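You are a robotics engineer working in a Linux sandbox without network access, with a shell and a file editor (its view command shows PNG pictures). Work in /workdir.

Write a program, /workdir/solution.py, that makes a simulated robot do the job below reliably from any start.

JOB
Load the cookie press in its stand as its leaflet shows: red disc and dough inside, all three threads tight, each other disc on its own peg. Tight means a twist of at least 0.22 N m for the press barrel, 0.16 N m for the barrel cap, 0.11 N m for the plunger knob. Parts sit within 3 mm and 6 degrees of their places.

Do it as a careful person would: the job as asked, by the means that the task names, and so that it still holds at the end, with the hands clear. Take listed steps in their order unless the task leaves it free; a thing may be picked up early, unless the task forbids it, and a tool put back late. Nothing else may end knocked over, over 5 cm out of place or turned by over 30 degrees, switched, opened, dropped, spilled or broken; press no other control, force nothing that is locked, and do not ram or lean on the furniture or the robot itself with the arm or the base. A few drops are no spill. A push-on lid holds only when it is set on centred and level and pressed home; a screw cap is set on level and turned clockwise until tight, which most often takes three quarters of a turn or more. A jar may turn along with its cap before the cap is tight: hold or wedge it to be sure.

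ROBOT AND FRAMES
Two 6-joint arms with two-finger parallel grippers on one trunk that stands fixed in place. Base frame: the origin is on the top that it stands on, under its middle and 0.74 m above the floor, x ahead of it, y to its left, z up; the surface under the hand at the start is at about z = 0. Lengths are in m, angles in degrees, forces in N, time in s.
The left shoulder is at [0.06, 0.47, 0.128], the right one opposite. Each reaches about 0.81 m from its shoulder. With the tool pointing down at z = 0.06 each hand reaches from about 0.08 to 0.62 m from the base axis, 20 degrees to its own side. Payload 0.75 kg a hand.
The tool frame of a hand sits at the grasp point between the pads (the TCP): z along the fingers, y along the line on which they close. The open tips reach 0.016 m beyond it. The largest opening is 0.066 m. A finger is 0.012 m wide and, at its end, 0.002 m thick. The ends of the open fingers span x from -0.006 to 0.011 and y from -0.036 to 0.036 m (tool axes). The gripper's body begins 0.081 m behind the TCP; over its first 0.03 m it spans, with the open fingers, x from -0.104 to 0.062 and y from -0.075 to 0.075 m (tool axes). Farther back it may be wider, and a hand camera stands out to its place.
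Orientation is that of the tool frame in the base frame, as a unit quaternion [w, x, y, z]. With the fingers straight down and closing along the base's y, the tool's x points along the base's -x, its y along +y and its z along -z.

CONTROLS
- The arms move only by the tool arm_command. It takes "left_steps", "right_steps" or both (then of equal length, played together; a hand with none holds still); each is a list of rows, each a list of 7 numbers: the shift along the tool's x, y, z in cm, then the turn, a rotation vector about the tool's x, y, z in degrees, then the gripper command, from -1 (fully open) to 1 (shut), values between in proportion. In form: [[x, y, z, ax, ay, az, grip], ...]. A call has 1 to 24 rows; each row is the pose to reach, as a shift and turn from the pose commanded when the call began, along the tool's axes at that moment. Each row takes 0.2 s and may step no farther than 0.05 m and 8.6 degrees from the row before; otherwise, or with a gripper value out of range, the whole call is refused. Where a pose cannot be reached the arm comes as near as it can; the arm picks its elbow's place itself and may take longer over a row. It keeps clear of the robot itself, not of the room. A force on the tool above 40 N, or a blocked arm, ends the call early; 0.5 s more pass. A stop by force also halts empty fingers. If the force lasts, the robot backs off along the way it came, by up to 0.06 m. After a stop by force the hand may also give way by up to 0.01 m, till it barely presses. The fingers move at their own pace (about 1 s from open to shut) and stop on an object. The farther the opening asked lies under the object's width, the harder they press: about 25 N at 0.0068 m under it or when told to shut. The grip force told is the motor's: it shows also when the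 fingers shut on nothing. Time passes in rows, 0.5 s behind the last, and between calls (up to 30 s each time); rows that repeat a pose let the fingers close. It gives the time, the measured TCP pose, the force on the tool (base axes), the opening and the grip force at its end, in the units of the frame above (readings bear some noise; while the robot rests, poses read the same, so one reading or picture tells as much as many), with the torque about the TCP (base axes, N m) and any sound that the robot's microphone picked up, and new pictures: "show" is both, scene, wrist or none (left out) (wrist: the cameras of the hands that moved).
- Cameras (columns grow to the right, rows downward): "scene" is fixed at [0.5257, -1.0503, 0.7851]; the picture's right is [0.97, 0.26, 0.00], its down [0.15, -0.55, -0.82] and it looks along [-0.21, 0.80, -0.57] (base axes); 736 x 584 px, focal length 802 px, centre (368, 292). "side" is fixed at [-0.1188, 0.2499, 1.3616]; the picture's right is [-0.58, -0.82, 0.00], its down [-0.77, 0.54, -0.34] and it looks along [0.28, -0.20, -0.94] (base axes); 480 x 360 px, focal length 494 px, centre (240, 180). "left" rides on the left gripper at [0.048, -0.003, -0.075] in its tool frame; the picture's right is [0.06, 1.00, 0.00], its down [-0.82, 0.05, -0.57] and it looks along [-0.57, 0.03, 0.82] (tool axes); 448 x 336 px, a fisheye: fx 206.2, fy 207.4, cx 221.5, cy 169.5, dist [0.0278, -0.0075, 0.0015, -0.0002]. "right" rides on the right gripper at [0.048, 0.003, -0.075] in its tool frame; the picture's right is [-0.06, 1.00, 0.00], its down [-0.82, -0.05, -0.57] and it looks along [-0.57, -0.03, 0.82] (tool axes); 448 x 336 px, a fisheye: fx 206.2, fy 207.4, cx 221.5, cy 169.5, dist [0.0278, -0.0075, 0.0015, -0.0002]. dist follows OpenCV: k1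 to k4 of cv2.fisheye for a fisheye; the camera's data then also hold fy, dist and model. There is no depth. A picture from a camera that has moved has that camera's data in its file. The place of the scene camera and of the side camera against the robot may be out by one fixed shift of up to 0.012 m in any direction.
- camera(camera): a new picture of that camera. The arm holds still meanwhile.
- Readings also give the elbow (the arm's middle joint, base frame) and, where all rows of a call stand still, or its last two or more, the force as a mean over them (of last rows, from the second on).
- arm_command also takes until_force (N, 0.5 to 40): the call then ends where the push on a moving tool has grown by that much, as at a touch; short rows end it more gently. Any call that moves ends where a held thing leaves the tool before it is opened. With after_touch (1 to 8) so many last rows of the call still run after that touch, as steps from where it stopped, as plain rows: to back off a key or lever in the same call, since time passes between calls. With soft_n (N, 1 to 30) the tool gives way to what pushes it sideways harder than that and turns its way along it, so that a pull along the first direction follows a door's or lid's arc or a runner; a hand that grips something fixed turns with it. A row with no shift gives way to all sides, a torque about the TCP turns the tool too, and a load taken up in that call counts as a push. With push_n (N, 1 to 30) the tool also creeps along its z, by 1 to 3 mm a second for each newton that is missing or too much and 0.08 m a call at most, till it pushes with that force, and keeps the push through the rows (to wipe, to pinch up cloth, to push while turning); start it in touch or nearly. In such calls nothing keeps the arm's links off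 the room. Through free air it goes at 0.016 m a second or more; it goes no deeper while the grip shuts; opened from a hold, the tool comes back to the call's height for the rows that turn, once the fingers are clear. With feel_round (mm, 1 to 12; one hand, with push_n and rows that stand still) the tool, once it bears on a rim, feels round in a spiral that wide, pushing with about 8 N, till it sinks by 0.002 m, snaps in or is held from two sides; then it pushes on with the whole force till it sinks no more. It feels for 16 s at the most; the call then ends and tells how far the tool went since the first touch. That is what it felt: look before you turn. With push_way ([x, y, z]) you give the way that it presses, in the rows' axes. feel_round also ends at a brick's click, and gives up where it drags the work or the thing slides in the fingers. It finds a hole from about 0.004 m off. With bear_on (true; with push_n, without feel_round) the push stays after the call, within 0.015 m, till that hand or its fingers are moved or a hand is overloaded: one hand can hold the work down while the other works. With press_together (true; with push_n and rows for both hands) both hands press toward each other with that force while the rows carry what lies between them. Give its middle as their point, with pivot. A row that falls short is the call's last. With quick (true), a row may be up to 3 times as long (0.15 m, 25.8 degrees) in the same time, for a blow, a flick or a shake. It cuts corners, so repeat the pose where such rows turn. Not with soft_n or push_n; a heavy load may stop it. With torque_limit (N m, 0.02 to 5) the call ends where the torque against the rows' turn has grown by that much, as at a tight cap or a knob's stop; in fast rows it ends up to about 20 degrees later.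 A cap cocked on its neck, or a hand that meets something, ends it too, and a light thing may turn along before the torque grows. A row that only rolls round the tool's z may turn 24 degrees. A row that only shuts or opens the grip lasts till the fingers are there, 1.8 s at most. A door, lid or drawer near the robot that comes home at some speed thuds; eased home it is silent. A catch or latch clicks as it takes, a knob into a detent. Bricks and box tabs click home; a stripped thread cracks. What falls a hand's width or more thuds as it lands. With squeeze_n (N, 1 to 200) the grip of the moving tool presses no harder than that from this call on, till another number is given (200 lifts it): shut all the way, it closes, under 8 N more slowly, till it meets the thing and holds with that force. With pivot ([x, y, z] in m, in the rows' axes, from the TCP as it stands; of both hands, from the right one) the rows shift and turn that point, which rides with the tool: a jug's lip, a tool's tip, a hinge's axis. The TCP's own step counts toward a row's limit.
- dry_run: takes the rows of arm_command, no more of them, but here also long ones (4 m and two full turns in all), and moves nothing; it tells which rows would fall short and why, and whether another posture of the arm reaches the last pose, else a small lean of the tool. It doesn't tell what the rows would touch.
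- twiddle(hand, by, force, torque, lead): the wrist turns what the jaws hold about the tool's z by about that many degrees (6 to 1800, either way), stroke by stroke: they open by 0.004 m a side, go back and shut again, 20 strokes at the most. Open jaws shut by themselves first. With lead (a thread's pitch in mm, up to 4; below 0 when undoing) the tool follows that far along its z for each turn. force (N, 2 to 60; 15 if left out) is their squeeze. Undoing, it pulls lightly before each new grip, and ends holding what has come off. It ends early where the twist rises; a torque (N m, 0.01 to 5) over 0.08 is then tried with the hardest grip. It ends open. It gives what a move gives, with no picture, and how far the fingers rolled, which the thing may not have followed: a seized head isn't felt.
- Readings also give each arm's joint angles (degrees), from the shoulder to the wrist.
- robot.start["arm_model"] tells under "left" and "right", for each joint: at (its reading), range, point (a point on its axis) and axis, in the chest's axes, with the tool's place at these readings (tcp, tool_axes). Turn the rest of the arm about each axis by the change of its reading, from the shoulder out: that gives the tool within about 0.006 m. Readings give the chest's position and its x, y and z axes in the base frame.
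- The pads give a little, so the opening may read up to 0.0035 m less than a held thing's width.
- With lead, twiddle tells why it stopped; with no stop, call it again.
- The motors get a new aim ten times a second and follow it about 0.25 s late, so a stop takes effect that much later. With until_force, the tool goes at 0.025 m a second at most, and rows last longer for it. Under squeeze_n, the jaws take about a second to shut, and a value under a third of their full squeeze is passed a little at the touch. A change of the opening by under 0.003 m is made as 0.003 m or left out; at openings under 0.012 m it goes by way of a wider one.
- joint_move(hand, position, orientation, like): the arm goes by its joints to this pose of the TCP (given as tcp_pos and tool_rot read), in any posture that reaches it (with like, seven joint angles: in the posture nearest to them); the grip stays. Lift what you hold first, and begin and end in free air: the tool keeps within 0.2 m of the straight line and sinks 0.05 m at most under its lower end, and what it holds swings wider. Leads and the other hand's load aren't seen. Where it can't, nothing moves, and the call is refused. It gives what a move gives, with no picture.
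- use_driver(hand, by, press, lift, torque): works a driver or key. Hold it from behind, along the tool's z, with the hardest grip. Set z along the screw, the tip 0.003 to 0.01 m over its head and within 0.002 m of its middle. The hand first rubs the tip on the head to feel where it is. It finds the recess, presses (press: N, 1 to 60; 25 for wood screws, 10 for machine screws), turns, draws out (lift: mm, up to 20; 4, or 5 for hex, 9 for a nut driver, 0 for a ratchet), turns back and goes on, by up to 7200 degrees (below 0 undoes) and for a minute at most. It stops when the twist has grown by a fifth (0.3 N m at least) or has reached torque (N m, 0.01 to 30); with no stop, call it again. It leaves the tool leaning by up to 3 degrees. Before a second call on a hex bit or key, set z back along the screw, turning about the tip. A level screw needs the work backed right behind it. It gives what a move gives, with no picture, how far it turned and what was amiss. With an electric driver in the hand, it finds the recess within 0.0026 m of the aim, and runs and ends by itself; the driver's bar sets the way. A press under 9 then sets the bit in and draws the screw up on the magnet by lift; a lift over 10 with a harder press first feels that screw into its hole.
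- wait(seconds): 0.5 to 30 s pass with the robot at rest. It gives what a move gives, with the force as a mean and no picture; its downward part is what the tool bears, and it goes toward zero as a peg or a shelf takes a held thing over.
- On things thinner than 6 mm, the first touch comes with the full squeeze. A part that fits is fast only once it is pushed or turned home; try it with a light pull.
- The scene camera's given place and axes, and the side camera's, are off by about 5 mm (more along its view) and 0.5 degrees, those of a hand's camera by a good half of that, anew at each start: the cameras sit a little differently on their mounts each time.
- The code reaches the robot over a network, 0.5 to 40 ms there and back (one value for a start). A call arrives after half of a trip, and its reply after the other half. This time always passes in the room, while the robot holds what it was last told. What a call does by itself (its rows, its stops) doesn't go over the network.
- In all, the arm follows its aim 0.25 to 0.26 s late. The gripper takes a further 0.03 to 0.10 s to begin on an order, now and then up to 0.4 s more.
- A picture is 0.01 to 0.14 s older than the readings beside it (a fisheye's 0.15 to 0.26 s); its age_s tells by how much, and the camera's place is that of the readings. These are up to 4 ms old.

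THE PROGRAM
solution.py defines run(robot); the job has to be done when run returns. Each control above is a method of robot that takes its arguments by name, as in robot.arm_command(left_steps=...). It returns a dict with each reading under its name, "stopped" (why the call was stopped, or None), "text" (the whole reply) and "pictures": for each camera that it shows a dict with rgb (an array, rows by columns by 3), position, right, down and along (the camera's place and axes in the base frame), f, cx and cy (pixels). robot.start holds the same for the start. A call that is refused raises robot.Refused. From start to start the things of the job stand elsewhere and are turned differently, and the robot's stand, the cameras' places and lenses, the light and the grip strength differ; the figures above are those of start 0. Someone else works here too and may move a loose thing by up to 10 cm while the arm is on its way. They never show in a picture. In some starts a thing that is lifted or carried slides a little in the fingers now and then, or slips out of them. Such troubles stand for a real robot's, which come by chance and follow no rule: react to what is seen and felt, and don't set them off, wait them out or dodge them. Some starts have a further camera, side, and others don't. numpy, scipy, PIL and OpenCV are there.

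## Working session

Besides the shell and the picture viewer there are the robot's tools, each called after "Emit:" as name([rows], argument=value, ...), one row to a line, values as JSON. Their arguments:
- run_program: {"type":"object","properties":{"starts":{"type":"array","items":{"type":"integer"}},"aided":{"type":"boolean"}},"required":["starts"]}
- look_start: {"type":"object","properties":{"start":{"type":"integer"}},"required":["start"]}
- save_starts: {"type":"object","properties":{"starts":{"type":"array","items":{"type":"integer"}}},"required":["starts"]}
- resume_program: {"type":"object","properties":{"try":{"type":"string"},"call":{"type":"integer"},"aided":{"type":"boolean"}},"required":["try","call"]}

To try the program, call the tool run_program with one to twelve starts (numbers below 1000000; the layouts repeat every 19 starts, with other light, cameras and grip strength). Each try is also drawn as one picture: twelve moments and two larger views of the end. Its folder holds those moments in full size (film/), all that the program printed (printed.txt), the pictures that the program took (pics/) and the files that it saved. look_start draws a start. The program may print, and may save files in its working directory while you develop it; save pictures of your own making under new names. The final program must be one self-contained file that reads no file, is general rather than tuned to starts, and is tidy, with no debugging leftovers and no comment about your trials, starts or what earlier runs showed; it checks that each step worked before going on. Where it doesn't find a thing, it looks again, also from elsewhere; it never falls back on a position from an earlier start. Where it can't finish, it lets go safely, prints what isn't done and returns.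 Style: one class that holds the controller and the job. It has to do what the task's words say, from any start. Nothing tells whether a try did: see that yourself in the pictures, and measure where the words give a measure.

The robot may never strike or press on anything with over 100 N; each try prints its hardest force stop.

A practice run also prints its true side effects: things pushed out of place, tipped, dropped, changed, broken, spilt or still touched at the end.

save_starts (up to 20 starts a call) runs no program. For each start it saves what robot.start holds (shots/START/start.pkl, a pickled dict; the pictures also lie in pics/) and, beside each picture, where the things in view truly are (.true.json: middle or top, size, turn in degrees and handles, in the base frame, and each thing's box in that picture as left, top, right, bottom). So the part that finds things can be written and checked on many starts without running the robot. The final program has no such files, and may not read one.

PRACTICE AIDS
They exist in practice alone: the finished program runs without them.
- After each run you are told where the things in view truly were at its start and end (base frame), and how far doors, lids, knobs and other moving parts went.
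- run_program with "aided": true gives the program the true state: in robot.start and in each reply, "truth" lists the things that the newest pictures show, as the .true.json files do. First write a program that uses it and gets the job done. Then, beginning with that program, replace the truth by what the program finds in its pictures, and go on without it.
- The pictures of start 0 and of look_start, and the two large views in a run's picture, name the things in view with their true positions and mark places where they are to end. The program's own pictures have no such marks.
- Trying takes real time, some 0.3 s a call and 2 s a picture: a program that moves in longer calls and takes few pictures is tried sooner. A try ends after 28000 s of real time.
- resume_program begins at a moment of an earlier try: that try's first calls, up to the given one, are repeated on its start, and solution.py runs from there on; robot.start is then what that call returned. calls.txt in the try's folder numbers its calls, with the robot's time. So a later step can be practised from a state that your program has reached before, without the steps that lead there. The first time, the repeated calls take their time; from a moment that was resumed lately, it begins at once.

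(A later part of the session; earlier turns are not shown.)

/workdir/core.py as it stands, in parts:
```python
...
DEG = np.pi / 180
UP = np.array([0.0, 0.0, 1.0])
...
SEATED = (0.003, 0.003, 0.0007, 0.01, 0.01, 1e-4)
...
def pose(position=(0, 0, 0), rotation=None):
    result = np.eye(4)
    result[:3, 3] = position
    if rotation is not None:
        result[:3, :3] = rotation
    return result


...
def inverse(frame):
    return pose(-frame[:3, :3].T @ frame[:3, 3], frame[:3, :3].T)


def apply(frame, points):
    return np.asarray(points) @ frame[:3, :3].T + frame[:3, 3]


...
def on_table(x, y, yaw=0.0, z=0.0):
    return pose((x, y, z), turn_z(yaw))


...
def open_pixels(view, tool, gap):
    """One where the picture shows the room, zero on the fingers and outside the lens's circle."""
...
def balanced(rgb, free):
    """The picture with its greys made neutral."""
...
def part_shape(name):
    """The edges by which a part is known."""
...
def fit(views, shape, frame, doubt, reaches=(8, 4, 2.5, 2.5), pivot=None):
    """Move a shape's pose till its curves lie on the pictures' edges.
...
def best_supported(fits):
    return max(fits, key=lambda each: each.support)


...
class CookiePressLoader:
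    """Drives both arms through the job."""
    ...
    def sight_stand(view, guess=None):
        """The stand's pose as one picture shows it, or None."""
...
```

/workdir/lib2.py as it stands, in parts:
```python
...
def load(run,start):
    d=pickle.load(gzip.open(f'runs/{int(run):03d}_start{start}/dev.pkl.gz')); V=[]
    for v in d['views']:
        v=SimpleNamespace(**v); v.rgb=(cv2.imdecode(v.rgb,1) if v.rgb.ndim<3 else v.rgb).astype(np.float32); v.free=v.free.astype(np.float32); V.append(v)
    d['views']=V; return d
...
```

View /workdir/v/a.png

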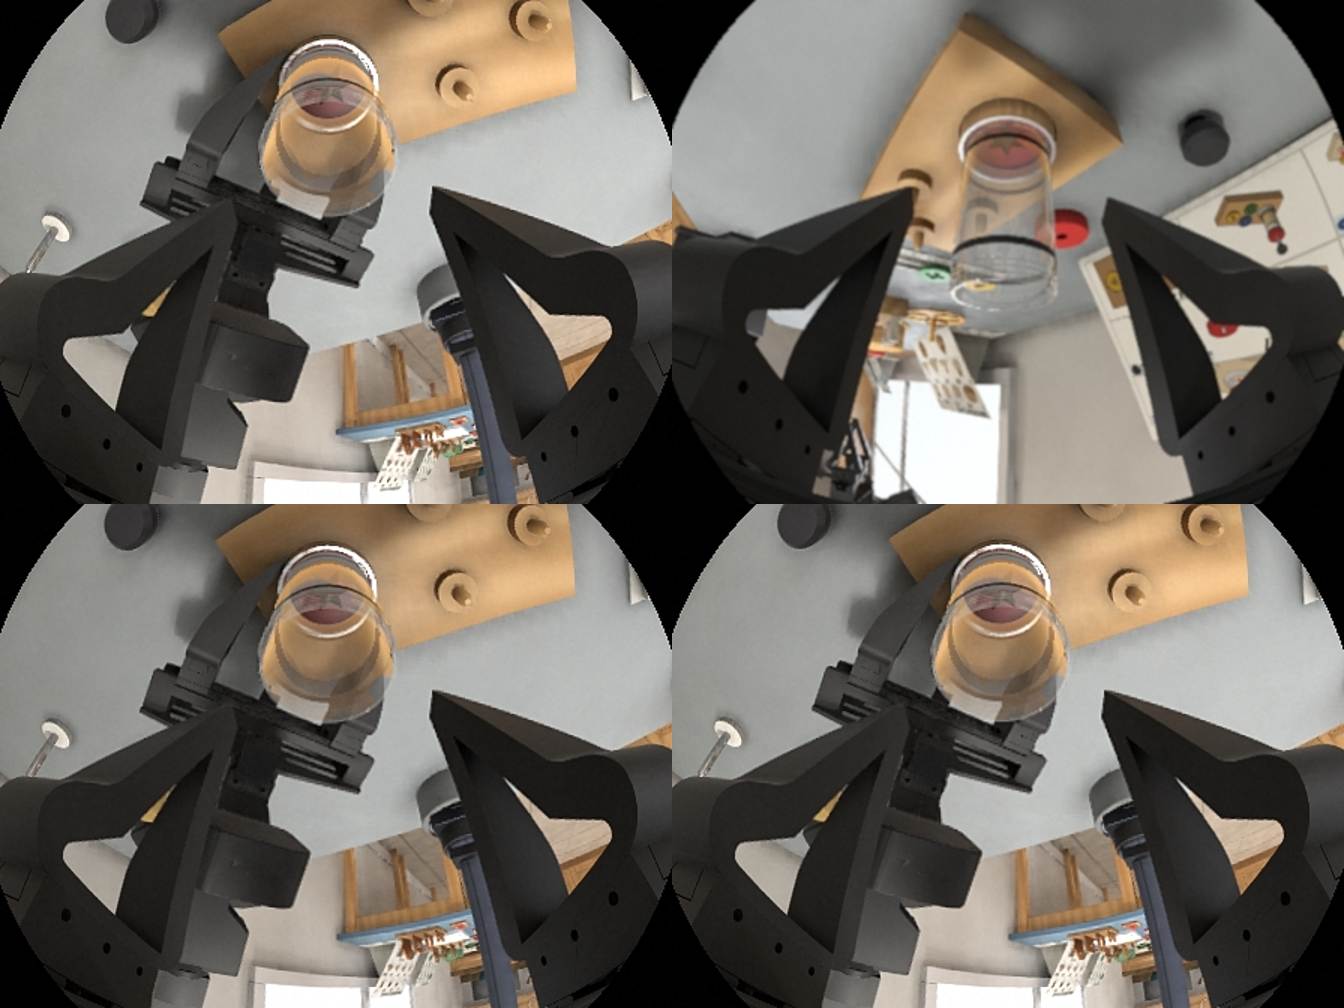

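```bash
cd /workdir && cat src/a_head.py; cat src/b_vision.py
```

```text
"""Load the cookie press as its leaflet shows.

The leaflet's order is: nose ring into the stand, red disc into the ring, barrel, dough,
plunger, cap, knob, and last the blue, green and yellow discs onto their pegs.

The arms' readings are some degrees off, so each arm first calibrates itself on the stand,
whose shape is known. Parts are then found and measured with the hand cameras. Lengths are
in metres and angles in radians; poses are 4 x 4 matrices in the base frame.
"""
from contextlib import contextmanager, suppress
from itertools import product
from types import SimpleNamespace

import cv2
import numpy as np
from scipy.optimize import least_squares
from scipy.spatial.transform import Rotation

DEG = np.pi / 180
UP = np.array([0.0, 0.0, 1.0])

# The arm: its six joints among the seven that are read, and its gripper.
JOINTS = [0, 1, 3, 4, 5, 6]
OPENING = 0.066
PAD = np.array([0.004, 0, 0.010])
TURNING_PAD = np.array([0.001, 0, 0.010])
CAMERA = np.array([0.048, 0, -0.075])
LEAST_BEND = 9 * DEG
# How far each joint rests from its aim after a falling and after a rising move: with no load,
# and for each metre of the lever on which the arm's weight acts.
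BARE_LAG = np.array([[0.2, 0.2, 0.55, 0.2, 0.3, 0.25], [-0.2, -0.28, -0.03, -0.25, -0.18, -0.25]]) * DEG
LOAD_LAG = np.array([[0, 4.3, 1.7, 3.5, 3.8, 0], [0, 1.5, 0, 3.5, 0.4, 0]]) * DEG
# Spheres (x, y, z, radius) in the tool frame; a finger's y counts from its pad.
FINGER_SPHERES = np.array([[4, 2, 10, 4], [2, 7, -8, 9], [0, 13, -28, 16], [8, 17, -50, 20], [-14, 17, -55, 18]]) / 1e3
BODY_SPHERES = np.array([[-6, y, -98, 28] for y in (-50, -25, 0, 25, 50)] + [
    [49, 0, -78, 15], [-85, 0, -112, 31], [-48, 0, -125, 25], [0, 0, -145, 40], [0, 0, -195, 40]]) / 1e3
FINGER_OUTLINE = np.array([[9, 0, 15], [-1, 0, 15], [-27, 7, -52], [-32, 8, -75], [-32, 90, -80], [20, 90, -80],
                           [25, 32, -57], [27, 26, -44], [19.5, 25, -37.5]]) / 1e3
MAST_SPHERES = np.array([[0, 0, 20, 55], [0, 0, 70, 45]] + [[-0.3 * z, 0, 90 + z, 28] for z in range(20, 420, 30)]) / 1e3

# The stand, with x from its well to its end peg.
STAND_HALF = np.array([0.115, 0.065])
STAND_TOP = 0.0273
WELL_X, WELL_RADIUS = -0.068, 0.032
BOSS_RADIUS, BOSS_TOP, PEG_TOP = 0.014, 0.0378, 0.055
PEGS = {"blue": (0.012, 0.032), "green": (0.012, -0.032), "yellow": (0.076, 0.0)}
DISCS = ("red", *PEGS)

# The parts, in the leaflet's order. A part's frame sits in the middle of its foot, with z along
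# its axis. The pads take it at `grip`, where it is `width` wide, and part to `opening` to let go.
# Over the table, its foot meets what receives it at `rim`, has entered below `inside`, is let go
# at `release` and rests at `seat`.
PARTS = {name: SimpleNamespace(receiver=receiver, **dict(zip(
    ("radius", "height", "grip", "width", "opening", "rim", "inside", "release", "seat"), np.array(sizes) / 1e3)))
    for name, receiver, *sizes in (
        ("ring", "stand", 31, 20, 14, 62, 66, 28, 25.5, 22, 22),
        ("red", "ring", 26, 6, 9, 52, 58, 42, 44, 44, 25),
        ("barrel", "ring", 26.5, 100, 65, 53, 66, 42, 39, 36, 36),
        ("dough", "barrel", 21.5, 60, 52, 41, 56, 131, 125, 96, 31),
        ("plunger", "barrel", 23, 90, 68, 12, 40, 131, 125, 91, 91),
        ("cap", "barrel", 31, 17, 9, 62, 66, 131, 128, 124, 124),
        ("knob", "plunger", 20, 31, 21, 40, 56, 181, 181.5, 177, 177),
        ("blue", "stand", 26, 6, 5, 52, 58, 55, 49, 38, 38),
        ("green", "stand", 26, 6, 5, 52, 58, 55, 49, 38, 38),
        ("yellow", "stand", 26, 6, 5, 52, 58, 55, 49, 38, 38))}
# The turned parts' outlines, as radius and height in mm from foot to top.
PROFILES = {
    "ring": [(30.8, 0), (30.8, 19.6)],
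    "barrel": [(26.5, 0), (26.5, 100)],
    "dough": [(18, 0), (21.2, 2.5), (21.3, 57.5), (18, 60)],
    "plunger": [(23, 0), (23, 7), (5.8, 7.5), (5.8, 75.5), (3.6, 77.5), (3.6, 88.5), (2.6, 89.6)],
    "cap": [(30.4, 0), (30.4, 16), (29.6, 17)],
    "knob": [(10.4, 0), (10.5, 9), (18.4, 14), (19.9, 24), (15.8, 29.8)],
    **{name: [(25.2, 0), (25.9, 1), (25.9, 5), (25.2, 6)] for name in DISCS}}
# How a part enters a close fit: its lean, and how far its low edge first keeps off the wall and then dips past the rim.
EASING = {"ring": (12 * DEG, 0.003, 0.0045), "barrel": (12 * DEG, 0.005, 0.009),
          "plunger": (8 * DEG, 0.003, 0.006), "cap": (8 * DEG, 0.003, 0.006)}
# Where a part that doesn't enter is tried in turn, in steps ahead and aside.
GROPING = (0, 0), (0, 0), (1, 0), (-1, 0), (0, 1), (0, -1), (2, 0), (-2, 0), (1, 1), (-1, -1), (1, -1), (-1, 1)
# The angles, in degrees, by which a part that has fallen may be tipped.
TIPPED = {"ring": (90, 180), "barrel": (0,), "dough": (90,), "plunger": (103,), "cap": (92, 180), "knob": (60, 90, 180)}
SAUCER_FLOOR, DRAINER_TOP = 0.004, 0.013
# Forces in N: the grip that doesn't dent the dough, and the push at which a part is taken to bear.
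DOUGH_SQUEEZE, LIGHT_TOUCH = 4, 4.5
# The cap's foot is at this height when its hole meets the tip of the plunger's rod.
ROD_ENTRY = 0.167

# While one hand turns a part by `grip` till a mean of its wrist's `readings` is `torque`, which allows for
# the joints' friction, the other keeps `base` from turning along, at `height`. Tight, the part rests at `seat`.
THREADS = {
    "barrel": SimpleNamespace(grip=0.085, turns=1.5, seat=0.031, torque=0.36, readings=2, base="ring", height=0.039,
                              pad=PAD, leans=(45, 55, 65)),
    "cap": SimpleNamespace(grip=0.009, turns=1.5, seat=0.119, torque=0.3, readings=3, base="barrel", height=0.085,
                           pad=PAD, leans=(70, 78, 85)),
    "knob": SimpleNamespace(grip=0.021, turns=6.0, seat=0.170, torque=0.055, readings=8, base="plunger", height=0.152,
                            pad=PAD - 0.004 * UP, leans=(85, -85))}
RUNNING_TORQUE = 0.33
KNOB_PUSH = 20

# How far a first guess may be off, as three shifts and three turns: for the stand, for a part that lies loose, seen from afar
# or from near, one that has fallen, one that other pictures have placed, one that sits in the stand, one just put there that
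# is upright, cocked or leaning, and one between the pads (tool axes).
STANDING = (0.01, 0.01, 0.0004, 0.003, 0.003, 0.05)
AFAR = (0.005, 0.005, 1e-4, 1e-4, 1e-4, 0.1)
NEAR = (0.005, 0.005, 0.001, 1e-4, 1e-4, 0.1)
FALLEN = (0.008, 0.008, 0.008, 0.2, 0.2, 0.2)
VIEWED = (0.0015, 0.0015, 0.0015, 0.01, 0.01, 0.01)
SEATED = (0.003, 0.003, 0.0007, 0.01, 0.01, 1e-4)
UPRIGHT = (0.001, 0.001, 0.004, 0.005, 0.005, 1e-4)
COCKED = (0.001, 0.001, 0.004, 0.06, 0.06, 1e-4)
LEANING = (0.003, 0.003, 0.002, 0.06, 0.06, 1e-4)
GRIPPED = (0.002, 0.0005, 0.002, 0.01, 0.08, 0.01)

# The leaflet leans away from the robot; its frame sits in the middle of its foot.
LEAFLET_HALF_WIDTH, LEAFLET_DEPTH, LEAFLET_HEIGHT = 0.21, 0.193, 0.265

# The parts of the table on which things are looked for: least and greatest x and y.
TABLE = np.array([[-0.04, -0.46], [0.66, 0.52]])
LEAFLET_AREA = np.array([[0.33, -0.22], [0.65, 0.22]])
TABLE_BACK = 0.42
CLUTTER_CELL = 0.004
# The table stands in a corner: how far ahead and to the left the arms may go.
ROOM = (0.73, 0.59)
# Each arm may be some millimetres off, so one passes the other at this distance at least.
ARMS_APART = 0.013

# From this value on, a pixel is overexposed.
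GLARE = 242
ATTEMPTS = 8


class Trouble(Exception):
    """A step did not go as planned."""


# ---------------------------------------------------------------- geometry

def pose(position=(0, 0, 0), rotation=None):
    result = np.eye(4)
    result[:3, 3] = position
    if rotation is not None:
        result[:3, :3] = rotation
    return result


def turn(vector):
    """Rotation matrix of a rotation vector."""
    return cv2.Rodrigues(np.asarray(vector, float))[0]


def turn_y(angle):
    c, s = np.cos(angle), np.sin(angle)
    return np.array([[c, 0, s], [0, 1, 0], [-s, 0, c]])


def turn_z(angle):
    c, s = np.cos(angle), np.sin(angle)
    return np.array([[c, -s, 0], [s, c, 0], [0, 0, 1]])


def nudge(x):
    """Pose of a shift x[:3] and a rotation vector x[3:]."""
    return pose(x[:3], turn(x[3:]))


def as_nudge(frame):
    return np.r_[frame[:3, 3], Rotation.from_matrix(frame[:3, :3]).as_rotvec()]


def inverse(frame):
    return pose(-frame[:3, :3].T @ frame[:3, 3], frame[:3, :3].T)


def apply(frame, points):
    return np.asarray(points) @ frame[:3, :3].T + frame[:3, 3]


def shifted(frame, shift):
    return pose(frame[:3, 3] + shift, frame[:3, :3])


def heading(vector):
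    return np.arctan2(vector[1], vector[0])


def length(vector):
    return np.linalg.norm(vector, axis=-1)


def separation(spheres, others):
    """The least distance between two sets of spheres."""
    return (length(spheres[:, None, :3] - others[:, :3]) - spheres[:, 3:] - others[:, 3]).min()


def wrapped(angle):
    return (angle + np.pi) % (2 * np.pi) - np.pi


def pointing(yaw, pitch=0.0):
    """Tool axes with the fingers down, leaning by `pitch` toward the heading `yaw`."""
    return turn_z(yaw) @ turn_y(np.pi - pitch)


def grasp_frame(height, lean, pad=PAD):
    """A part's frame in the tool frame, when the pads hold it at `height` and lean from its axis."""
    axes = pointing(0, lean)
    return inverse(pose(height * UP - axes @ pad, axes))


def on_table(x, y, yaw=0.0, z=0.0):
    return pose((x, y, z), turn_z(yaw))


def about(point, vector):
    """The motion that turns everything about a point by a rotation vector."""
    return pose(point, turn(vector)) @ pose(-point)


def middle(name, frame):
    return apply(frame, PARTS[name].height / 2 * UP)


def tilt(frame):
    return np.arccos(np.clip(frame[2, 2], -1, 1))


def end_for_end(name):
    return pose(PARTS[name].height * UP, turn_y(np.pi))


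def resting(name, angle=0.0, z=0.0):
    """A part's pose with its middle over the origin, tipped by `angle` and with its lowest point at the height `z`."""
    axes = turn_y(angle)
    return pose((-axes[0, 2] * PARTS[name].height / 2, 0, z - (hull_points(name) @ axes[2]).min()), axes)


def resting_poses(name, fallen=False):
    """The ways in which a loose part may rest over the origin, each with the headings that look different and its odds."""
    angles = [90 if name == "barrel" else 0, *TIPPED.get(name, ()) * fallen]
    trays = [SAUCER_FLOOR] if name == "dough" else [DRAINER_TOP] if name in DISCS else []
    yaws = np.arange(0, 180 if name in ("barrel", "dough") else 360, 7.5 if PARTS[name].height > 0.05 else 15) * DEG
    return [(resting(name, angle * DEG, z), yaws if angle % 180 else (0,), -0.05 * rank)
            for (rank, z), angle in product(enumerate(trays + [0] + [STAND_TOP] * fallen), angles)]


def top(name, frame):
    return apply(frame, hull_points(name))[:, 2].max()


def is_tipped(name, frame):
    """Whether a part has to be stood up first; the barrel can be taken as it lies."""
    return name != "barrel" and tilt(frame) > 45 * DEG


# ---------------------------------------------------------------- cameras

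def project(view, points):
    """Pixels of points in a fisheye picture."""
    local = (points - view.pose[:3, 3]) @ view.pose[:3, :3]
    radius = np.hypot(local[..., 0], local[..., 1]) + 1e-12
    angle = np.arctan2(radius, local[..., 2])
    bent = angle * np.polyval(view.lens, np.minimum(angle, 1.6) ** 2)
    return view.centre + view.focal * local[..., :2] * (bent / radius)[..., None]


def sample(image, pixels):
    """Bilinear samples of an image at a two-dimensional array of pixels; zero outside it."""
    pixels = pixels.astype(np.float32)
    return cv2.remap(image, pixels[..., 0], pixels[..., 1], cv2.INTER_LINEAR)


def blurred(image, sigma):
    return cv2.GaussianBlur(image, (0, 0), sigma)


def open_pixels(view, tool, gap):
    """One where the picture shows the room, zero on the fingers and outside the lens's circle."""
    rows, columns = view.rgb.shape[:2]
    mask = np.zeros((rows, columns), np.uint8)
    cv2.circle(mask, tuple(int(c) for c in view.centre), int(1.1 * view.focal[0]), 1, -1)
    corners = FINGER_OUTLINE + (0, gap / 2, 0)
    outline = np.linspace(corners, np.roll(corners, -1, 0), 8, axis=1).reshape(-1, 3)
    for side in (-1, 1):
        cv2.fillPoly(mask, [project(view, apply(tool, outline * (1, side, 1))).round().astype(np.int32)], 0)
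    return cv2.erode(mask, np.ones((2 * view.margin + 1,) * 2, np.uint8)).astype(np.float32)


def balanced(rgb, free):
    """The picture with its greys made neutral."""
    rgb = rgb.astype(np.float32)
    pixels = rgb[::3, ::3][free[::3, ::3] > 0]
    greys = pixels[(np.ptp(pixels, axis=1) < 0.2 * pixels.max(1)) & (pixels.max(1) < GLARE) & (pixels.min(1) > 50)]
    if len(greys) < 200:
        return rgb
    tint = np.median(greys / greys.mean(1, keepdims=True), axis=0)
    return (rgb / tint).astype(np.float32)


def channel(view, name):
    """An image that is bright where the picture has the named colour; for "any", the picture itself."""
    r, g, b = view.rgb[..., 0], view.rgb[..., 1], view.rgb[..., 2]
    return {"light": lambda: (r + g + b) / 3, "dark": lambda: -(r + g + b) / 3, "wood": lambda: r - b,
            "red": lambda: r - 1.5 * g + 0.5 * b, "green": lambda: g - np.maximum(r, b), "blue": lambda: b - g,
            "yellow": lambda: np.minimum(r, g) - b, "steel": lambda: b, "any": lambda: view.rgb}[name]()


def hide(view, points):
    """The same view with the outline of some points masked."""
    hull = cv2.convexHull(project(view, points).round().astype(np.int32))
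    cover = cv2.dilate(cv2.fillConvexPoly(np.zeros_like(view.free), hull, 1), np.ones((5, 5)))
    return SimpleNamespace(**{**vars(view), "free": view.free * (1 - cover)})


def hull_points(name):
    """Points that enclose a part."""
    return np.vstack([circle(radius, z, None, count=16).points for radius, z in np.array(PROFILES[name]) / 1e3])


def tint(view, colour, frame, radius):
    """How strongly a level circle has a colour, in the median."""
    pixels = project(view, apply(frame, circle(radius, 0, None, count=24).points))[None]
    return np.median(sample(channel(view, colour), pixels) / (sample(channel(view, "light"), pixels) + 10))


# ---------------------------------------------------------------- fitting shapes to edges
# A shape is a function from the eye's place in its own frame to the curves that show from
# there. A curve runs so that its colour lies on the left, seen from the eye.

def curve(points, tangents, colour, weight=1.0):
    return SimpleNamespace(points=points, tangents=tangents, colour=colour, weight=weight)


def line(start, end, colour, weight=1.0, spacing=0.005):
    start, end = np.array(start, float), np.array(end, float)
    count = max(2, int(length(end - start) / spacing))
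    points = start + (np.arange(count)[:, None] + 0.5) / count * (end - start)
    return curve(points, np.tile(end - start, (count, 1)), colour, weight)


def circle(radius, z, colour, inside=True, weight=1.0, centre=(0, 0), shown=None, count=60):
    """A circle seen from above, with its colour inside or outside; `shown` picks points by place and outward way."""
    angles = np.arange(count) * 2 * np.pi / count
    outward = np.c_[np.cos(angles), np.sin(angles), np.zeros(count)]
    points = radius * outward + (*centre, z)
    keep = shown(points, outward) if shown else slice(None)
    return curve(points[keep], np.cross(UP, outward)[keep] * (1 if inside else -1), colour, weight)


def outline(eye, profile, colour, weight=1.0):
    """The outline of a solid turned about z; its profile (radius, z in mm) runs from foot to top."""
    profile = np.array([(0, profile[0][1]), *profile, (0, profile[-1][1])]) / 1e3
    normals = np.diff(profile, axis=0)[:, ::-1] * (1, -1)

    def facing(points, outward, k):
        return ((eye - points) * (normals[k, 0] * outward + normals[k, 1] * UP)).sum(1) > 0

    curves = [circle(*profile[k], colour, upper, weight, count=int(16 + 1600 * profile[k, 0]),
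                     shown=lambda p, o: (facing(p, o, k) == upper) & (facing(p, o, k - 1) != upper))
              for k in range(1, len(profile) - 1) for upper in (True, False)]
    for low, high, normal in zip(profile[1:-2], profile[2:-1], normals[1:-1]):
        cosine = (low[0] - normal[1] / normal[0] * (eye[2] - low[1])) / (length(eye[:2]) + 1e-9)
        for side in (1, -1) if abs(cosine) < 1 else ():
            outward = turn_z(heading(eye) + side * np.arccos(cosine))[:, 0]
            ends = [radius * outward + z * UP for radius, z in (low, high)]
            curves.append(line(*ends[::side], colour, weight, 0.004))
    heights = np.linspace(0, profile[-1, 1], 30)
    radii = np.interp(heights, *profile[1:-1, ::-1].T, left=0)
    for each in curves:
        rays = (eye - each.points)[:, None]
        crossings = each.points[:, None] + rays * ((heights - each.points[:, 2:]) / (rays[..., 2] + 1e-9))[..., None]
        bare = (length(crossings[..., :2]) > radii - 1e-4).all(1)
        each.points, each.tangents = each.points[bare], each.tangents[bare]
    return curves


def stand_shape(eye):
    corners = np.c_[STAND_HALF * [(-1, -1), (1, -1), (1, 1), (-1, 1)], np.full(4, STAND_TOP)]
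    curves = []
    for start, end in zip(corners, np.roll(corners, -1, 0)):
        facing = (eye - start) @ np.cross(end - start, UP) / length(end - start) / length(eye)
        if facing <= 0:
            curves.append(line(start, end, "wood"))
        if facing > 0.15:
            curves += [line(start, end, "light"), line(start * (1, 1, 0), end * (1, 1, 0), "wood", 0.2)]
    curves.append(circle(WELL_RADIUS, STAND_TOP, "light", inside=False, centre=(WELL_X, 0), count=48))
    return curves + [circle(BOSS_RADIUS, BOSS_TOP, "light", weight=0.5, centre=peg, count=20) for peg in PEGS.values()]


def part_shape(name):
    """The edges by which a part is known."""
    def near(points, outward, eye):
        return ((eye - points) * outward).sum(1) > 0.3 * length(eye - points)

    def ring(eye):
        def past_rim(points, _):
            return length((points + (eye - points) * 0.0175 / (eye[2] - 0.0025))[:, :2]) < 0.026

        return [circle(0.0305, 0.019, "steel"), circle(0.0275, 0.019, "steel", inside=False),
                circle(0.0207, 0.0025, "any", inside=False, shown=past_rim)]

    def barrel(eye):
        bands = product((0.018, 0.082), (-1, 1))
        if length(eye[:2]) < 0.3 * length(eye):
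            return [circle(0.026 + 0.0012 * way, z, "dark", way > 0, count=30) for z, way in bands]
        return [circle(0.0265, z + 0.0017 * way, "dark", way < 0, shown=lambda p, o: near(p, o, eye)) for z, way in bands]

    def plunger(eye):
        shoulder = circle(0.0036, 0.0775, "any", shown=lambda p, o: near(p, o, eye), count=24)
        return outline(eye, PROFILES["plunger"], "any") + [shoulder]

    def cap(eye):
        return outline(eye, PROFILES["cap"], "red") + [circle(0.0065, 0.017, "red", inside=False, count=16)]

    def plain(eye):
        return outline(eye, PROFILES[name], {"dough": "wood", "knob": "dark"}.get(name, name))

    return {"ring": ring, "barrel": barrel, "plunger": plunger, "cap": cap}.get(name, plain)


def loose_shape(name, frame):
    """The edges by which a part is known as it lies. Tipped over, ring and cap are cups with a hole in their floor."""
    if name not in ("ring", "cap") or not is_tipped(name, frame):
        return part_shape(name)
    colour, hole, mouth, floor, back = ("any", 0.0207, 0.0195, 0.0025, 0) if name == "ring" else ("red", 0.0065, 0, 0.013, 0.017)

    def cup(eye):
        def past_rim(points, _):
            return length((points + (eye - points) * (mouth - floor) / (eye[2] - floor))[:, :2]) < 0.026

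        curves, side = outline(eye, PROFILES[name], colour), np.sign(mouth - back) * (eye[2] - back) / length(eye)
        if side > 0.45:
            curves.append(circle(hole, floor, colour, inside=eye[2] < floor, weight=3, shown=past_rim, count=40))
        if side < -0.45:
            curves.append(circle(hole, back, colour, inside=eye[2] < back, weight=3, count=40))
        return curves

    return cup


def rod_shape(eye):
    """The sides of the plunger's rod, where they show against the cap."""
    return [curve(each.points, -each.tangents, "red") for each in outline(eye, [(5.8, 51), (5.8, 75.5)], "red")[-2:]]


def held_dough_shape(way, gap):
    """The dough between the pads: flattened to `gap` along a unit vector, and shaded by the hand."""
    share = max(0.99 - gap / (2 * PARTS["dough"].radius), 0)
    return lambda eye: [curve(each.points - share * np.outer(each.points @ way, way), each.tangents, each.colour)
                        for each in outline(eye, PROFILES["dough"], "any")]


def find_edges(view, shape, frame, reach):
    """For each point of a shape: the strongest edge within `reach` pixels across its curve. Glare hides a point."""
    steps = np.arange(-reach - 1, reach + 1.01, 0.5)
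    images, found = {}, [(np.zeros((0, 3)), np.zeros((0, 2)), np.zeros((0, 2)), np.zeros(0), np.zeros(0))]
    for each in shape(apply(inverse(frame), view.pose[:3, 3])):
        if not len(each.points):
            continue
        if each.colour not in images:
            images[each.colour] = blurred(channel(view, each.colour), max(0.5, reach / 10))
        pixels = project(view, apply(frame, each.points))
        along = project(view, apply(frame, each.points + 1e-4 * each.tangents)) - pixels
        along /= length(along)[:, None] + 1e-15
        across = along[:, ::-1] * (-1, 1)
        probes = pixels[:, None] + steps[:, None] * across[:, None]
        profile = sum(sample(images[each.colour], probes + k * along[:, None]) for k in (-1, 0, 1)) / 3
        slope = (profile[:, :-4] - profile[:, 4:]) / 2
        free = sample(view.free, probes)[:, 2:-2] > 0.99
        slope = (length(slope) / 2 if each.colour == "any" else slope) * free
        peak = np.argmax(slope * np.exp(-0.5 * (steps[2:-2] / reach) ** 2), axis=1)
        inner = np.clip(peak, 1, slope.shape[1] - 2)
        before, top, after = (slope[np.arange(len(peak)), inner + k] for k in (-1, 0, 1))
        offset = steps[inner + 2] + np.clip(0.25 * (before - after) / np.minimum(before - 2 * top + after, -1e-6), -0.4, 0.4)
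        visible = free[:, slope.shape[1] // 2] * (sample(view.rgb, probes).min((1, 2)) < GLARE) * each.weight
        strength = np.clip((top - 1.2) / 5, 0, 1) * (peak == inner) * (before > 0) * (after > 0)
        found.append((each.points, pixels + offset[:, None] * across, across, visible, strength))
    return [np.concatenate(column) for column in zip(*found)]


def fit(views, shape, frame, doubt, reaches=(8, 4, 2.5, 2.5), pivot=None):
    """Move a shape's pose till its curves lie on the pictures' edges.

    `doubt` is the spread of the first guess: three shifts and three turns in the frame `pivot`.
    `share` in the result is the part of the visible outline that fits.
    """
    pivot = pose(frame[:3, 3]) if pivot is None else pivot
    local = inverse(pivot) @ frame
    prior = 1 / np.asarray(doubt, float) ** 2
    x = np.zeros(6)
    for reach in reaches:
        edges = [(view, *find_edges(view, shape, pivot @ nudge(x) @ local, reach)) for view in views]
        visible, strength = (np.concatenate([each[k] for each in edges]) for k in (4, 5))

        def misses(x):
            moved = pivot @ nudge(x) @ local
            return np.concatenate([((project(view, apply(moved, points)) - pixels) * across).sum(1)
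                                   for view, points, pixels, across, _, _ in edges])

        miss = misses(x)
        slopes = np.stack([(misses(x + 1e-5 * e) - miss) / 1e-5 for e in np.eye(6)], axis=1)
        step = np.zeros(6)
        for scale in reach * np.array([0.8, 0.5, 0.3, 0.2, 0.2]):
            weights = visible * strength / (1 + ((miss + slopes @ step) / scale) ** 2) / (0.25 * reach) ** 2
            information = slopes.T @ (slopes * weights[:, None])
            step = -np.linalg.solve(information + np.diag(prior), slopes.T @ (weights * miss) + prior * x)
        x = x + step
    tolerance = 0.7 + 0.06 / min(length((view.pose - frame)[:3, 3]) for view in views)
    support = (visible * np.minimum(2 * strength, 1) * (np.abs(misses(x)) < tolerance)).sum()
    return SimpleNamespace(pose=pivot @ nudge(x) @ local, information=information, support=support,
                           share=support / max(visible.sum(), 1), visible=visible.sum())


def leaning_barrels(view, frame):
    """Fits of a barrel that leans from `frame` to one side or another, with its ring on the well's edge."""
    centre = middle("barrel", frame)
    guesses = [about(centre, 10 * DEG * turn_z(yaw)[:, 0]) @ shifted(frame, 0.004 * UP) for yaw in np.arange(0, 360, 60) * DEG]
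    return [fit([view], part_shape("barrel"), guess, LEANING, (10, 5, 2.5, 2.5), pose(centre)) for guess in guesses]


def ring_signs(views, foot):
    """How much pictures show of the ring and the red disc at a barrel's foot."""
    ring = foot @ pose((PARTS["ring"].seat - THREADS["barrel"].seat) * UP)
    return sum(fit([view], lambda eye: outline(eye, PROFILES["ring"], "any"), ring, VIEWED, (3, 2.5)).share
               + tint(view, "red", foot, 0.015) for view in views)


def best_supported(fits):
    return max(fits, key=lambda each: each.support)


def shows(name, seen):
    """Whether a fit is good enough to be the part; one of the barrel's two bands alone is not."""
    return seen.visible > 8 and seen.share > (0.65 if name == "barrel" else 0.45)


# ---------------------------------------------------------------- searching the table

def table_grid(cell, z, bounds=TABLE):
    x, y = np.meshgrid(*(np.arange(bounds[0][k], bounds[1][k], cell) for k in (0, 1)))
    return np.stack([x, y, np.full(x.shape, z)], axis=-1)


def kernel_grid(cell, radius):
    steps = np.arange(-int(radius / cell), int(radius / cell) + 1) * cell
    return np.meshgrid(steps, steps)


def matched(image, kernel):
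    return cv2.filter2D(image.astype(np.float32), -1, kernel.astype(np.float32), borderType=cv2.BORDER_CONSTANT)


def is_wood(rgb):
    """Wood is brown, or pale yellow where the picture is overexposed."""
    r, g, b = rgb[..., 0], rgb[..., 1], rgb[..., 2]
    brown, bleached = (r - b > 0.3 * r + 4) & (g - b < 0.72 * (r - b)), (r > GLARE) & (r - b > 30)
    return (brown | bleached) & (g - b > 0.3 * (r - b))


def stand_guess(view):
    """The pose at which the stand's top covers the most wood in one picture, up to a half turn."""
    cell = 0.005
    grid = table_grid(cell, STAND_TOP)
    pixels = project(view, grid)
    wood = np.where(is_wood(sample(view.rgb, pixels)), 1.0, -1.0) * (sample(view.free, pixels) > 0.99)
    x, y = kernel_grid(cell, 0.16)
    best, guess = -np.inf, None
    for yaw in np.arange(0, 180, 4) * DEG:
        beyond = np.maximum(np.abs(x * np.cos(yaw) + y * np.sin(yaw)) - STAND_HALF[0],
                            np.abs(y * np.cos(yaw) - x * np.sin(yaw)) - STAND_HALF[1])
        score = matched(wood, (beyond < 0) - 0.7 * ((beyond > 0) & (beyond < 0.02)))
        if score.max() > best:
            best, guess = score.max(), on_table(*grid.reshape(-1, 3)[score.argmax(), :2], yaw)
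    return guess
```

```bash
cd /workdir && sed -n 1,75p src/d_see.py; sed -n 1,60p src/c_motion.py; cat runs/115_start195/pics/309_right.json; ls -t t1*.py | head -8; cat t111.py | head -60; cat ed.py
```

```text
    # ------------------------------------------------------------ seeing

    def look(self, arm):
        """A picture from a hand's camera, taken at rest."""
        self.note(self.robot.wait(seconds=0.5))
        picture = self.robot.camera(camera=arm.name)["pictures"][arm.name]
        axes = Rotation.from_matrix(np.c_[picture["right"], picture["down"], picture["along"]]).as_matrix()
        view = SimpleNamespace(
            arm=arm, read=arm.read, rgb=picture["rgb"], margin=3 if arm.calibrated else 9,
            seat=inverse(self.forward(arm, arm.read)) @ pose(picture["position"], axes),
            focal=np.array([picture["f"], picture["fy"]]), centre=np.array([picture["cx"], picture["cy"]]),
            lens=np.r_[picture["dist"][::-1], 1.0])
        view.pose = self.camera_pose(view, arm.offsets, arm.mount)
        view.tool = self.tool(arm)
        view.free = open_pixels(view, view.tool, arm.gap)
        view.rgb = balanced(view.rgb, view.free)
        arm.view = view
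        return view

    def camera_pose(self, view, offsets, mount):
        return self.forward(view.arm, view.read + offsets) @ view.seat @ nudge(mount)

    def viewpoint(self, arm, target, axes, distance, sight=(-0.27, 0, 0.96)):
        """A clear posture with these tool axes that has a point along `sight` from the camera, or None."""
        q = self.solve(arm, pose(target - axes @ (CAMERA + distance * np.array(sight)), axes))
        return q if q is not None and abs(q[4]) > 15 * DEG and self.clearance(arm, [q])[0] > 0.025 else None

    def overlook(self, arm, target, distances, pitches=(0, 15, 30, 45, -20), yaw=None):
        """A picture of a point, taken past the fingers and past what they hold."""
        yaw = self.bearing(arm, target) if yaw is None else yaw
        sights = [(-0.1, 0.56, 0.82), (-0.1, -0.56, 0.82)] if arm.held else [(-0.27, 0, 0.96)]
        for aside, pitch, distance, sight in product((0, 30, -30, 60, -60), pitches, distances, sights):
            q = self.viewpoint(arm, target, pointing(yaw + aside * DEG, pitch * DEG), distance, sight)
            if q is not None:
                self.travel(arm, q)
                arm.view = self.without(self.look(arm), [arm.held] if arm.held else [])
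                return arm.view
        raise Trouble(f"the {arm.name} camera has no view of {target.round(2)}")

    def without(self, view, names):
        for name in names:
            view = hide(view, apply(self.places[name], hull_points(name)))
        return view

    @staticmethod
    def bearing(arm, point):
        return heading(point[:2] - arm.shoulder[:2])

    @staticmethod
    def sight_stand(view, guess=None):
        """The stand's pose as one picture shows it, or None."""
        if guess is None:
            guess = stand_guess(view)
            guesses, reaches = [guess, guess @ on_table(0, 0, np.pi)], (14, 10, 6, 4, 2.5, 2.5)
        else:
            guesses, reaches = [guess], (10, 6, 4, 2.5, 2.5)
        fits = [fit([view], stand_shape, each, [0.02] * 3 + [0.08] * 3, reaches) for each in guesses]
        best = best_supported(fits)
        return best if best.support > 85 and best.share > 0.72 else None

    def adjust(self, sightings):
        """Fit joint offsets, camera mounts and the stand's place to its sightings; returns how far each is off."""
        stand = self.stand
        spread = np.r_[np.tile(np.r_[np.array([1, 1, 1.5, 3, 3, 3]) * DEG, 0.002, 0.002, 0.003, [0.4 * DEG] * 3], 2), 1, 1, 1]

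        def errors(x):
            frame = on_table(*x[24:26]) @ stand @ on_table(0, 0, x[26])
            rows = []
            for view, seen, weight in sightings:
                own = x[:12] if view.arm is self.arms[0] else x[12:24]
                measured = self.camera_pose(view, own[:6], own[6:]) @ seen
                error = weight @ np.r_[frame[:3, 3] - measured[:3, 3], as_nudge(frame @ inverse(measured))[3:]]
                rows.append(error / (1 + error @ error / 30) ** 0.25)
            return np.r_[np.concatenate(rows), x / spread]


class CookiePressLoader:
    """Drives both arms through the job."""

    def __init__(self, robot):
        self.robot = robot
        self.arms = [self.describe_arm(name, robot.start) for name in ("left", "right")]
        self.note(robot.start)
        self.stand = None
        self.leaflet = None
        self.clutter = None
        self.places = {}
        self.placed = []
        self.tight = []
        self.turns = dict.fromkeys(THREADS, 0.0)
        self.lost = set()
        self.blocked = []
        self.trays = []
        self.rails = np.zeros(2)
        self.barrel_end_known = False

    # ------------------------------------------------------------ kinematics
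    # Joint angles here are true ones: the readings plus the offsets that calibration finds.

    @staticmethod
    def describe_arm(name, start):
        model = start["arm_model"][name]
        points = np.array(model["point"])
        upper = points[3] - points[1]
        side = np.sign(points[1][1])
        sign = np.where([1, 0, 0, 1, 0, 1], np.sign(model["axis"][0][2]), 1)
        return SimpleNamespace(
            name=name, side=side, sign=sign, shoulder=points[1] + np.round(start["chest position"], 3),
            upper=length(upper), crank=np.arccos(upper[2] / length(upper)) - model["at"][1] * DEG,
            fore=length(points[5] - points[3]), hand=length(model["tcp"] - points[5]),
            limits=np.sort(np.array(model["range"])[JOINTS] * DEG * sign[:, None], axis=1),
            offsets=np.zeros(6), mount=np.zeros(6), calibrated=False, learnt_lag=np.zeros((2, 6)),
            read=None, aim=None, gap=OPENING, push=0.0, twist=0.0, grip=-1.0, held=None, grasp=None, taken=None, view=None)

    @staticmethod
    def chain(arm, q):
        """The elbow, the wrist and the tool's pose."""
        swing = turn_z(q[0])
        elbow = arm.shoulder + arm.upper * (swing @ turn_y(q[1] + arm.crank))[:, 2]
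        fore = swing @ turn_y(q[1] + q[2])
        wrist = elbow + arm.fore * fore[:, 2]
        axes = fore @ turn_z(q[3]) @ turn_y(q[4]) @ turn_z(q[5])
        return elbow, wrist, pose(wrist + arm.hand * axes[:, 2], axes)

    def forward(self, arm, q):
        return self.chain(arm, q)[2]

    @staticmethod
    def reach(arm, bend=LEAST_BEND):
        return np.sqrt(arm.upper ** 2 + arm.fore ** 2 + 2 * arm.upper * arm.fore * np.cos(bend))

    @staticmethod
    def wrist_joints(arm, wrist):
        """The first three joint angles that put the wrist at a point within reach."""
{"position": [0.3547, -0.0175, 0.2341], "right": [-0.507, -0.8619, 0.0032], "down": [-0.5887, 0.349, 0.7291], "along": [-0.6295, 0.3678, -0.6845], "f": 206.2, "cx": 221.5, "cy": 169.5, "fy": 207.4, "dist": [0.0278, -0.0075, 0.0015, -0.0002], "model": "fisheye", "age_s": 0.231}t115.py
t113.py
t114.py
t112.py
t111.py
t110.py
t109.py
t108.py
from lib2 import *
import core,re
old=core.stand_shape
def new(eye):
    corners = np.c_[STAND_HALF * [(-1, -1), (1, -1), (1, 1), (-1, 1)], np.full(4, STAND_TOP)]
    curves = []
    for start, end in zip(corners, np.roll(corners, -1, 0)):
        facing = (eye - start) @ np.cross(end - start, UP) / length(end - start) / length(eye)
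        if facing <= 0: curves.append(line(start, end, "wood"))
        if facing > 0.15: curves += [line(start, end, "light"), line(start * (1, 1, 0), end * (1, 1, 0), "wood", 0.2)]
    return curves+old(eye)[-4:]
for run,st in eval(sys.argv[1]):
    d=load(run,st); V={v.n:v for v in d['views']}; placed=[]; held=None; R=[]
    for l in open(f'runs/{run:03d}_start{st}/log.txt'):
        if m:=re.match(r'== checkpoint (\w+) ',l):
            if m[1] in PARTS and m[1] not in placed: placed.append(m[1])
        if m:=re.search(r'grasp (\w+) True',l): held=m[1]
        if 'seated?' in l or 'Trying' in l or 'checkpoint' in l or 'DROP' in l: held=None
        if m:=re.match(r' +\[(\d+)\] stand (True|False)',l):
            v=V[int(m[1])]; c=CookiePressLoader.__new__(CookiePressLoader); c.stand=v.stand; c.places=v.places; row=[]
            for shape,h in ((old,0),(old,1),(new,1)):
                core.stand_shape=shape; c.placed=placed+([held] if h and held in('barrel','dough') else []); s=c.fit_stand(v); row.append((s.share,s.support,*apply(s.pose,(WELL_X,0,0))))
            R.append(row)
    R=np.array(R); C=[]
    for v in d['views'][:23]:
        core.stand_shape=old; s=CookiePressLoader.sight_stand(v) or CookiePressLoader.sight_stand(v,v.stand)
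        if s:
            g=shifted(s.pose,(.004,-.004,0)); C.append([(f.share,*f.pose[:3,3]) for f in (fit([v],sh,g,[.02]*3+[.08]*3,(10,6,4,2.5,2.5)) for sh in (old,new))])
    C=np.array(C)
    print(run,st,len(R),'min',R[:,:,0].min(0),'mean',R[:,:,0].mean(0),'<.7',(R[:,:,0]<.7).sum(0),'sup',R[:,:,1].min(0).round(),'shift mean/max',(length(R[:,2,2:]-R[:,0,2:]).mean()*1e3).round(2),(length(R[:,2,2:]-R[:,0,2:]).max()*1e3).round(1),'| cal',C[:,:,0].mean(0),C[:,:,0].min(0),(np.median(length(C[:,0,1:]-C[:,1,1:]))*1e3).round(2),flush=True)
def edit(p,*pairs):
    p='/workdir/'+p; s=open(p).read()
    for a,b in pairs:
        if isinstance(a,tuple):
            i=s.index(a[0]); j=s.index(a[1],i) if a[1] else len(s); s=s[:i]+b+s[j:]
        else:
            assert a in s,(p,a); s=s.replace(a,b)
    open(p,'w').write(s)
```

```bash
cd /workdir && cat t115.py t114.py lib2.py | head -120; cat > t116.py <<'E'
from core import *
import json
from PIL import Image
def mkview(path,left):
    p=json.load(open(path+'.json')); rgb=np.array(Image.open(path+'.png').convert('RGB'))
    axes=Rotation.from_matrix(np.c_[p['right'],p['down'],p['along']]).as_matrix()
    v=SimpleNamespace(rgb=rgb,margin=3,pose=pose(p['position'],axes),focal=np.array([p['f'],p['fy']]),centre=np.array([p['cx'],p['cy']]),lens=np.r_[p['dist'][::-1],1.0])
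    s=1 if left else -1
    seat=pose((0.048,-0.003*s,-0.075),Rotation.from_matrix(np.c_[[0.06*s,1,0],[-0.82,0.05*s,-0.57],[-0.57,0.03*s,0.82]]).as_matrix())
    v.tool=v.pose@inverse(seat); v.free=open_pixels(v,v.tool,0.066); v.rgb=balanced(v.rgb,v.free)
    return v
if __name__=='__main__':
  stand=on_table(0.299,-0.056,-95*DEG)
  for n in (309,332,475):
    v=mkview(f'runs/115_start195/pics/{n}_right',False)
    s=CookiePressLoader.sight_stand(v) or fit([v],stand_shape,stand,[.02]*3+[.08]*3,(20,14,10,6,4,2.5,2.5))
    v.pose=stand@inverse(s.pose)@v.pose
    out=[]
    for dx,dy in ((0,0),(.002,0),(-.002,0),(0,.002),(0,-.002)):
        b=best_supported(fit([v],part_shape('barrel'),on_table(.306+dx,.011+dy,z=.036),SEATED,r) for r in ((5,2.5,2.5),(14,8,4,2.5,2.5)))
        out.append((round(b.share,2),round(b.visible),((apply(b.pose,.1*UP)-(.306,.011,.136))*1e3).round(1).tolist()))
    print(n,round(s.share,2),out)
E
python3 t116.py
```

```text
from lib2 import *
d=load(113,184); ims=[]
for lim in (243,273,433,594,624,691):
    v=[v for v in d['views'] if v.n<lim][-1]
    im=cv2.resize(np.clip(v.rgb,0,255).astype(np.uint8)[...,::-1].copy(),None,fx=1.2,fy=1.2)
    if getattr(v,'seen',None) is not None:
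        for p in project(v,apply(v.seen,hull_points('plunger')))*1.2: cv2.circle(im,tuple(int(x) for x in p),1,(0,255,0),-1)
        print(v.n,(apply(v.seen,.068*UP)*1e3).round(1))
    cv2.putText(im,str(v.n),(3,14),0,.5,(0,255,255),1); ims.append(im)
cv2.imwrite('v/a.png',np.vstack([np.hstack(ims[i:i+3]) for i in range(0,len(ims),3)]))
# how well can fallen parts near the press be got at?
from t58 import *
import collections
rooms=[]
og=Sim.grasp
def grasp(s,arm,name,tool,low):
    q=s.solve(arm,tool); F=s.places[name]
    r=s.clearance(arm,[q],['arm',*s.touching(name,F)],landing=True)[0]
    tips=apply(inverse(s.stand)@tool,[(.004,y*(arm.gap/2+.002),.012) for y in(-1,1)])
    inside=((np.abs(tips[:,:2])<STAND_HALF+.002).all(1)&(tips[:,2]<STAND_TOP-.004)).any()
    rooms.append(-1 if inside else r); return og(s,arm,name,tool,low)
Sim.grasp=grasp
def sample(c,name,rng):
    while True:
        a=rng.uniform(0,6.28); p=c.home('ring',0)[:2,3]+rng.uniform(.05,.2)*np.array([np.cos(a),np.sin(a)])
        ang=rng.choice({'barrel':(90,),'plunger':(103,),'dough':(90,)}.get(name,(0,*TIPPED.get(name,()))))
        F=on_table(*p,rng.uniform(0,6.28))@resting(name,ang*DEG)
        pr=np.array(PROFILES[name])/1e3; pr=np.vstack([np.linspace(u,v,5) for u,v in zip(pr,pr[1:])])
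        P=apply(F,np.array([(r*np.cos(t),r*np.sin(t),z) for r,z in pr for t in np.arange(0,6.28,.5)]))
        if (np.abs(apply(inverse(c.stand),P)[:,:2])<STAND_HALF).all(1).any(): continue
        if apply(inverse(c.leaflet),P)[:,0].max()>0 or length(P[:,:2]).min()<.055: continue
        if any(length((P-middle(n,G))[:,:2]).min()<c.extent(n)+.01*c.on_tray(G) for n,G in c.places.items() if n!=name): continue
        return F
name=sys.argv[1]; out=collections.Counter(); t0=time.time(); bad=[]
for seed in eval(sys.argv[2]):
  for i in range(19):
    c=make(i,0); rng=np.random.default_rng(seed*100+i)
    for a in c.arms: a.calibrated=True
    for n in PARTS:
        if n==name: break
        c.places[n]=c.home(n,THREADS[n].seat if n in THREADS else PARTS[n].seat); c.placed.append(n)
    c.places[name]=sample(c,name,rng); rooms.clear()
    try:
        arm=c.take(name); r=min(rooms); k='finger on stand' if r<-.5 else '<4mm' if r<.004 else '<7mm' if r<.007 else 'ok'
    except Trouble as e: k=str(e)[:22]
    out[k]+=1
    if k!='ok': bad.append((seed,i,k[:6]))
print(name,dict(out),round(time.time()-t0),'s',bad if len(sys.argv)>3 else '')
import gzip,pickle,sys,glob,numpy as np,cv2
from core import *
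np.set_printoptions(suppress=True, linewidth=200, precision=2)
def rundir(n): return glob.glob(f'runs/{int(n):03d}_*')[0]
def loadrun(n):
    d=pickle.load(gzip.open(rundir(n)+'/dev.pkl.gz'))
    V=[]
    for v in d['views']:
        v=SimpleNamespace(**v); v.rgb=(cv2.imdecode(v.rgb,1) if v.rgb.ndim<3 else v.rgb).astype(np.float32); v.free=v.free.astype(np.float32); V.append(v)
    d['views']=V; return d
def sheet(ims,cols,out='v/a.png'):
    h=max(i.shape[0] for i in ims);w=max(i.shape[1] for i in ims); W=np.zeros((h*((len(ims)+cols-1)//cols),w*cols,3),np.uint8)
    for k,im in enumerate(ims): W[k//cols*h:k//cols*h+im.shape[0],k%cols*w:k%cols*w+im.shape[1]]=np.clip(im,0,255)
    cv2.imwrite(out,W[:,:,::-1])
def crop(v,P,half=60,scale=4,draw=None,label=None,gain=1):
    """zoomed crop round point P, upright; draw: list of (points,colour)"""
    c=project(v,np.array(P,float)); M=np.array([[-scale,0,scale*(c[0]+half)],[0,-scale,scale*(c[1]+half)]],float)
    im=cv2.warpAffine(np.clip(v.rgb*gain,0,255).astype(np.uint8),M,(int(2*half*scale),)*2,flags=cv2.INTER_CUBIC)
    for pts,col in draw or []:
        if len(pts):
            for p in project(v,np.array(pts))@M[:,:2].T+M[:,2]: cv2.circle(im,(int(p[0]*16),int(p[1]*16)),14,col,-1,cv2.LINE_AA,4)
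    if label: cv2.putText(im,str(label),(3,14),0,.5,(255,255,0),1,cv2.LINE_AA)
    return im
def load(run,start):
    d=pickle.load(gzip.open(f'runs/{int(run):03d}_start{start}/dev.pkl.gz')); V=[]
    for v in d['views']:
        v=SimpleNamespace(**v); v.rgb=(cv2.imdecode(v.rgb,1) if v.rgb.ndim<3 else v.rgb).astype(np.float32); v.free=v.free.astype(np.float32); V.append(v)
    d['views']=V; return d
NAMES=dict(stand='press stand',ring='nose ring',barrel='press barrel',dough='chilled dough log',plunger='press plunger',cap='barrel cap',knob='plunger knob',leaflet='press leaflet',red='red disc',blue='blue disc',green='green disc',yellow='yellow disc',saucer='white saucer',drainer='ribbed drainer')
309 0.74 [(np.float64(0.48), 120, [-0.2, 0.4, 0.9]), (np.float64(0.48), 120, [0.3, 0.5, 1.2]), (np.float64(0.47), 120, [-0.2, 0.4, 0.8]), (np.float64(0.48), 120, [0.2, 0.4, 1.1]), (np.float64(0.47), 120, [-0.1, 0.4, 0.9])]
332 0.7 [(np.float64(0.49), 120, [0.3, 0.2, 1.3]), (np.float64(0.49), 120, [0.3, 0.2, 1.3]), (np.float64(0.46), 120, [0.2, 0.2, 1.3]), (np.float64(0.47), 120, [0.2, 0.2, 1.2]), (np.float64(0.48), 120, [0.4, 0.2, 1.5])]
475 0.73 [(np.float64(0.46), 120, [0.1, 0.5, 1.1]), (np.float64(0.46), 120, [0.2, 0.5, 1.2]), (np.float64(0.46), 120, [0.0, 0.5, 1.0]), (np.float64(0.46), 120, [0.0, 0.5, 1.0]), (np.float64(0.46), 120, [0.0, 0.5, 1.0])]
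```

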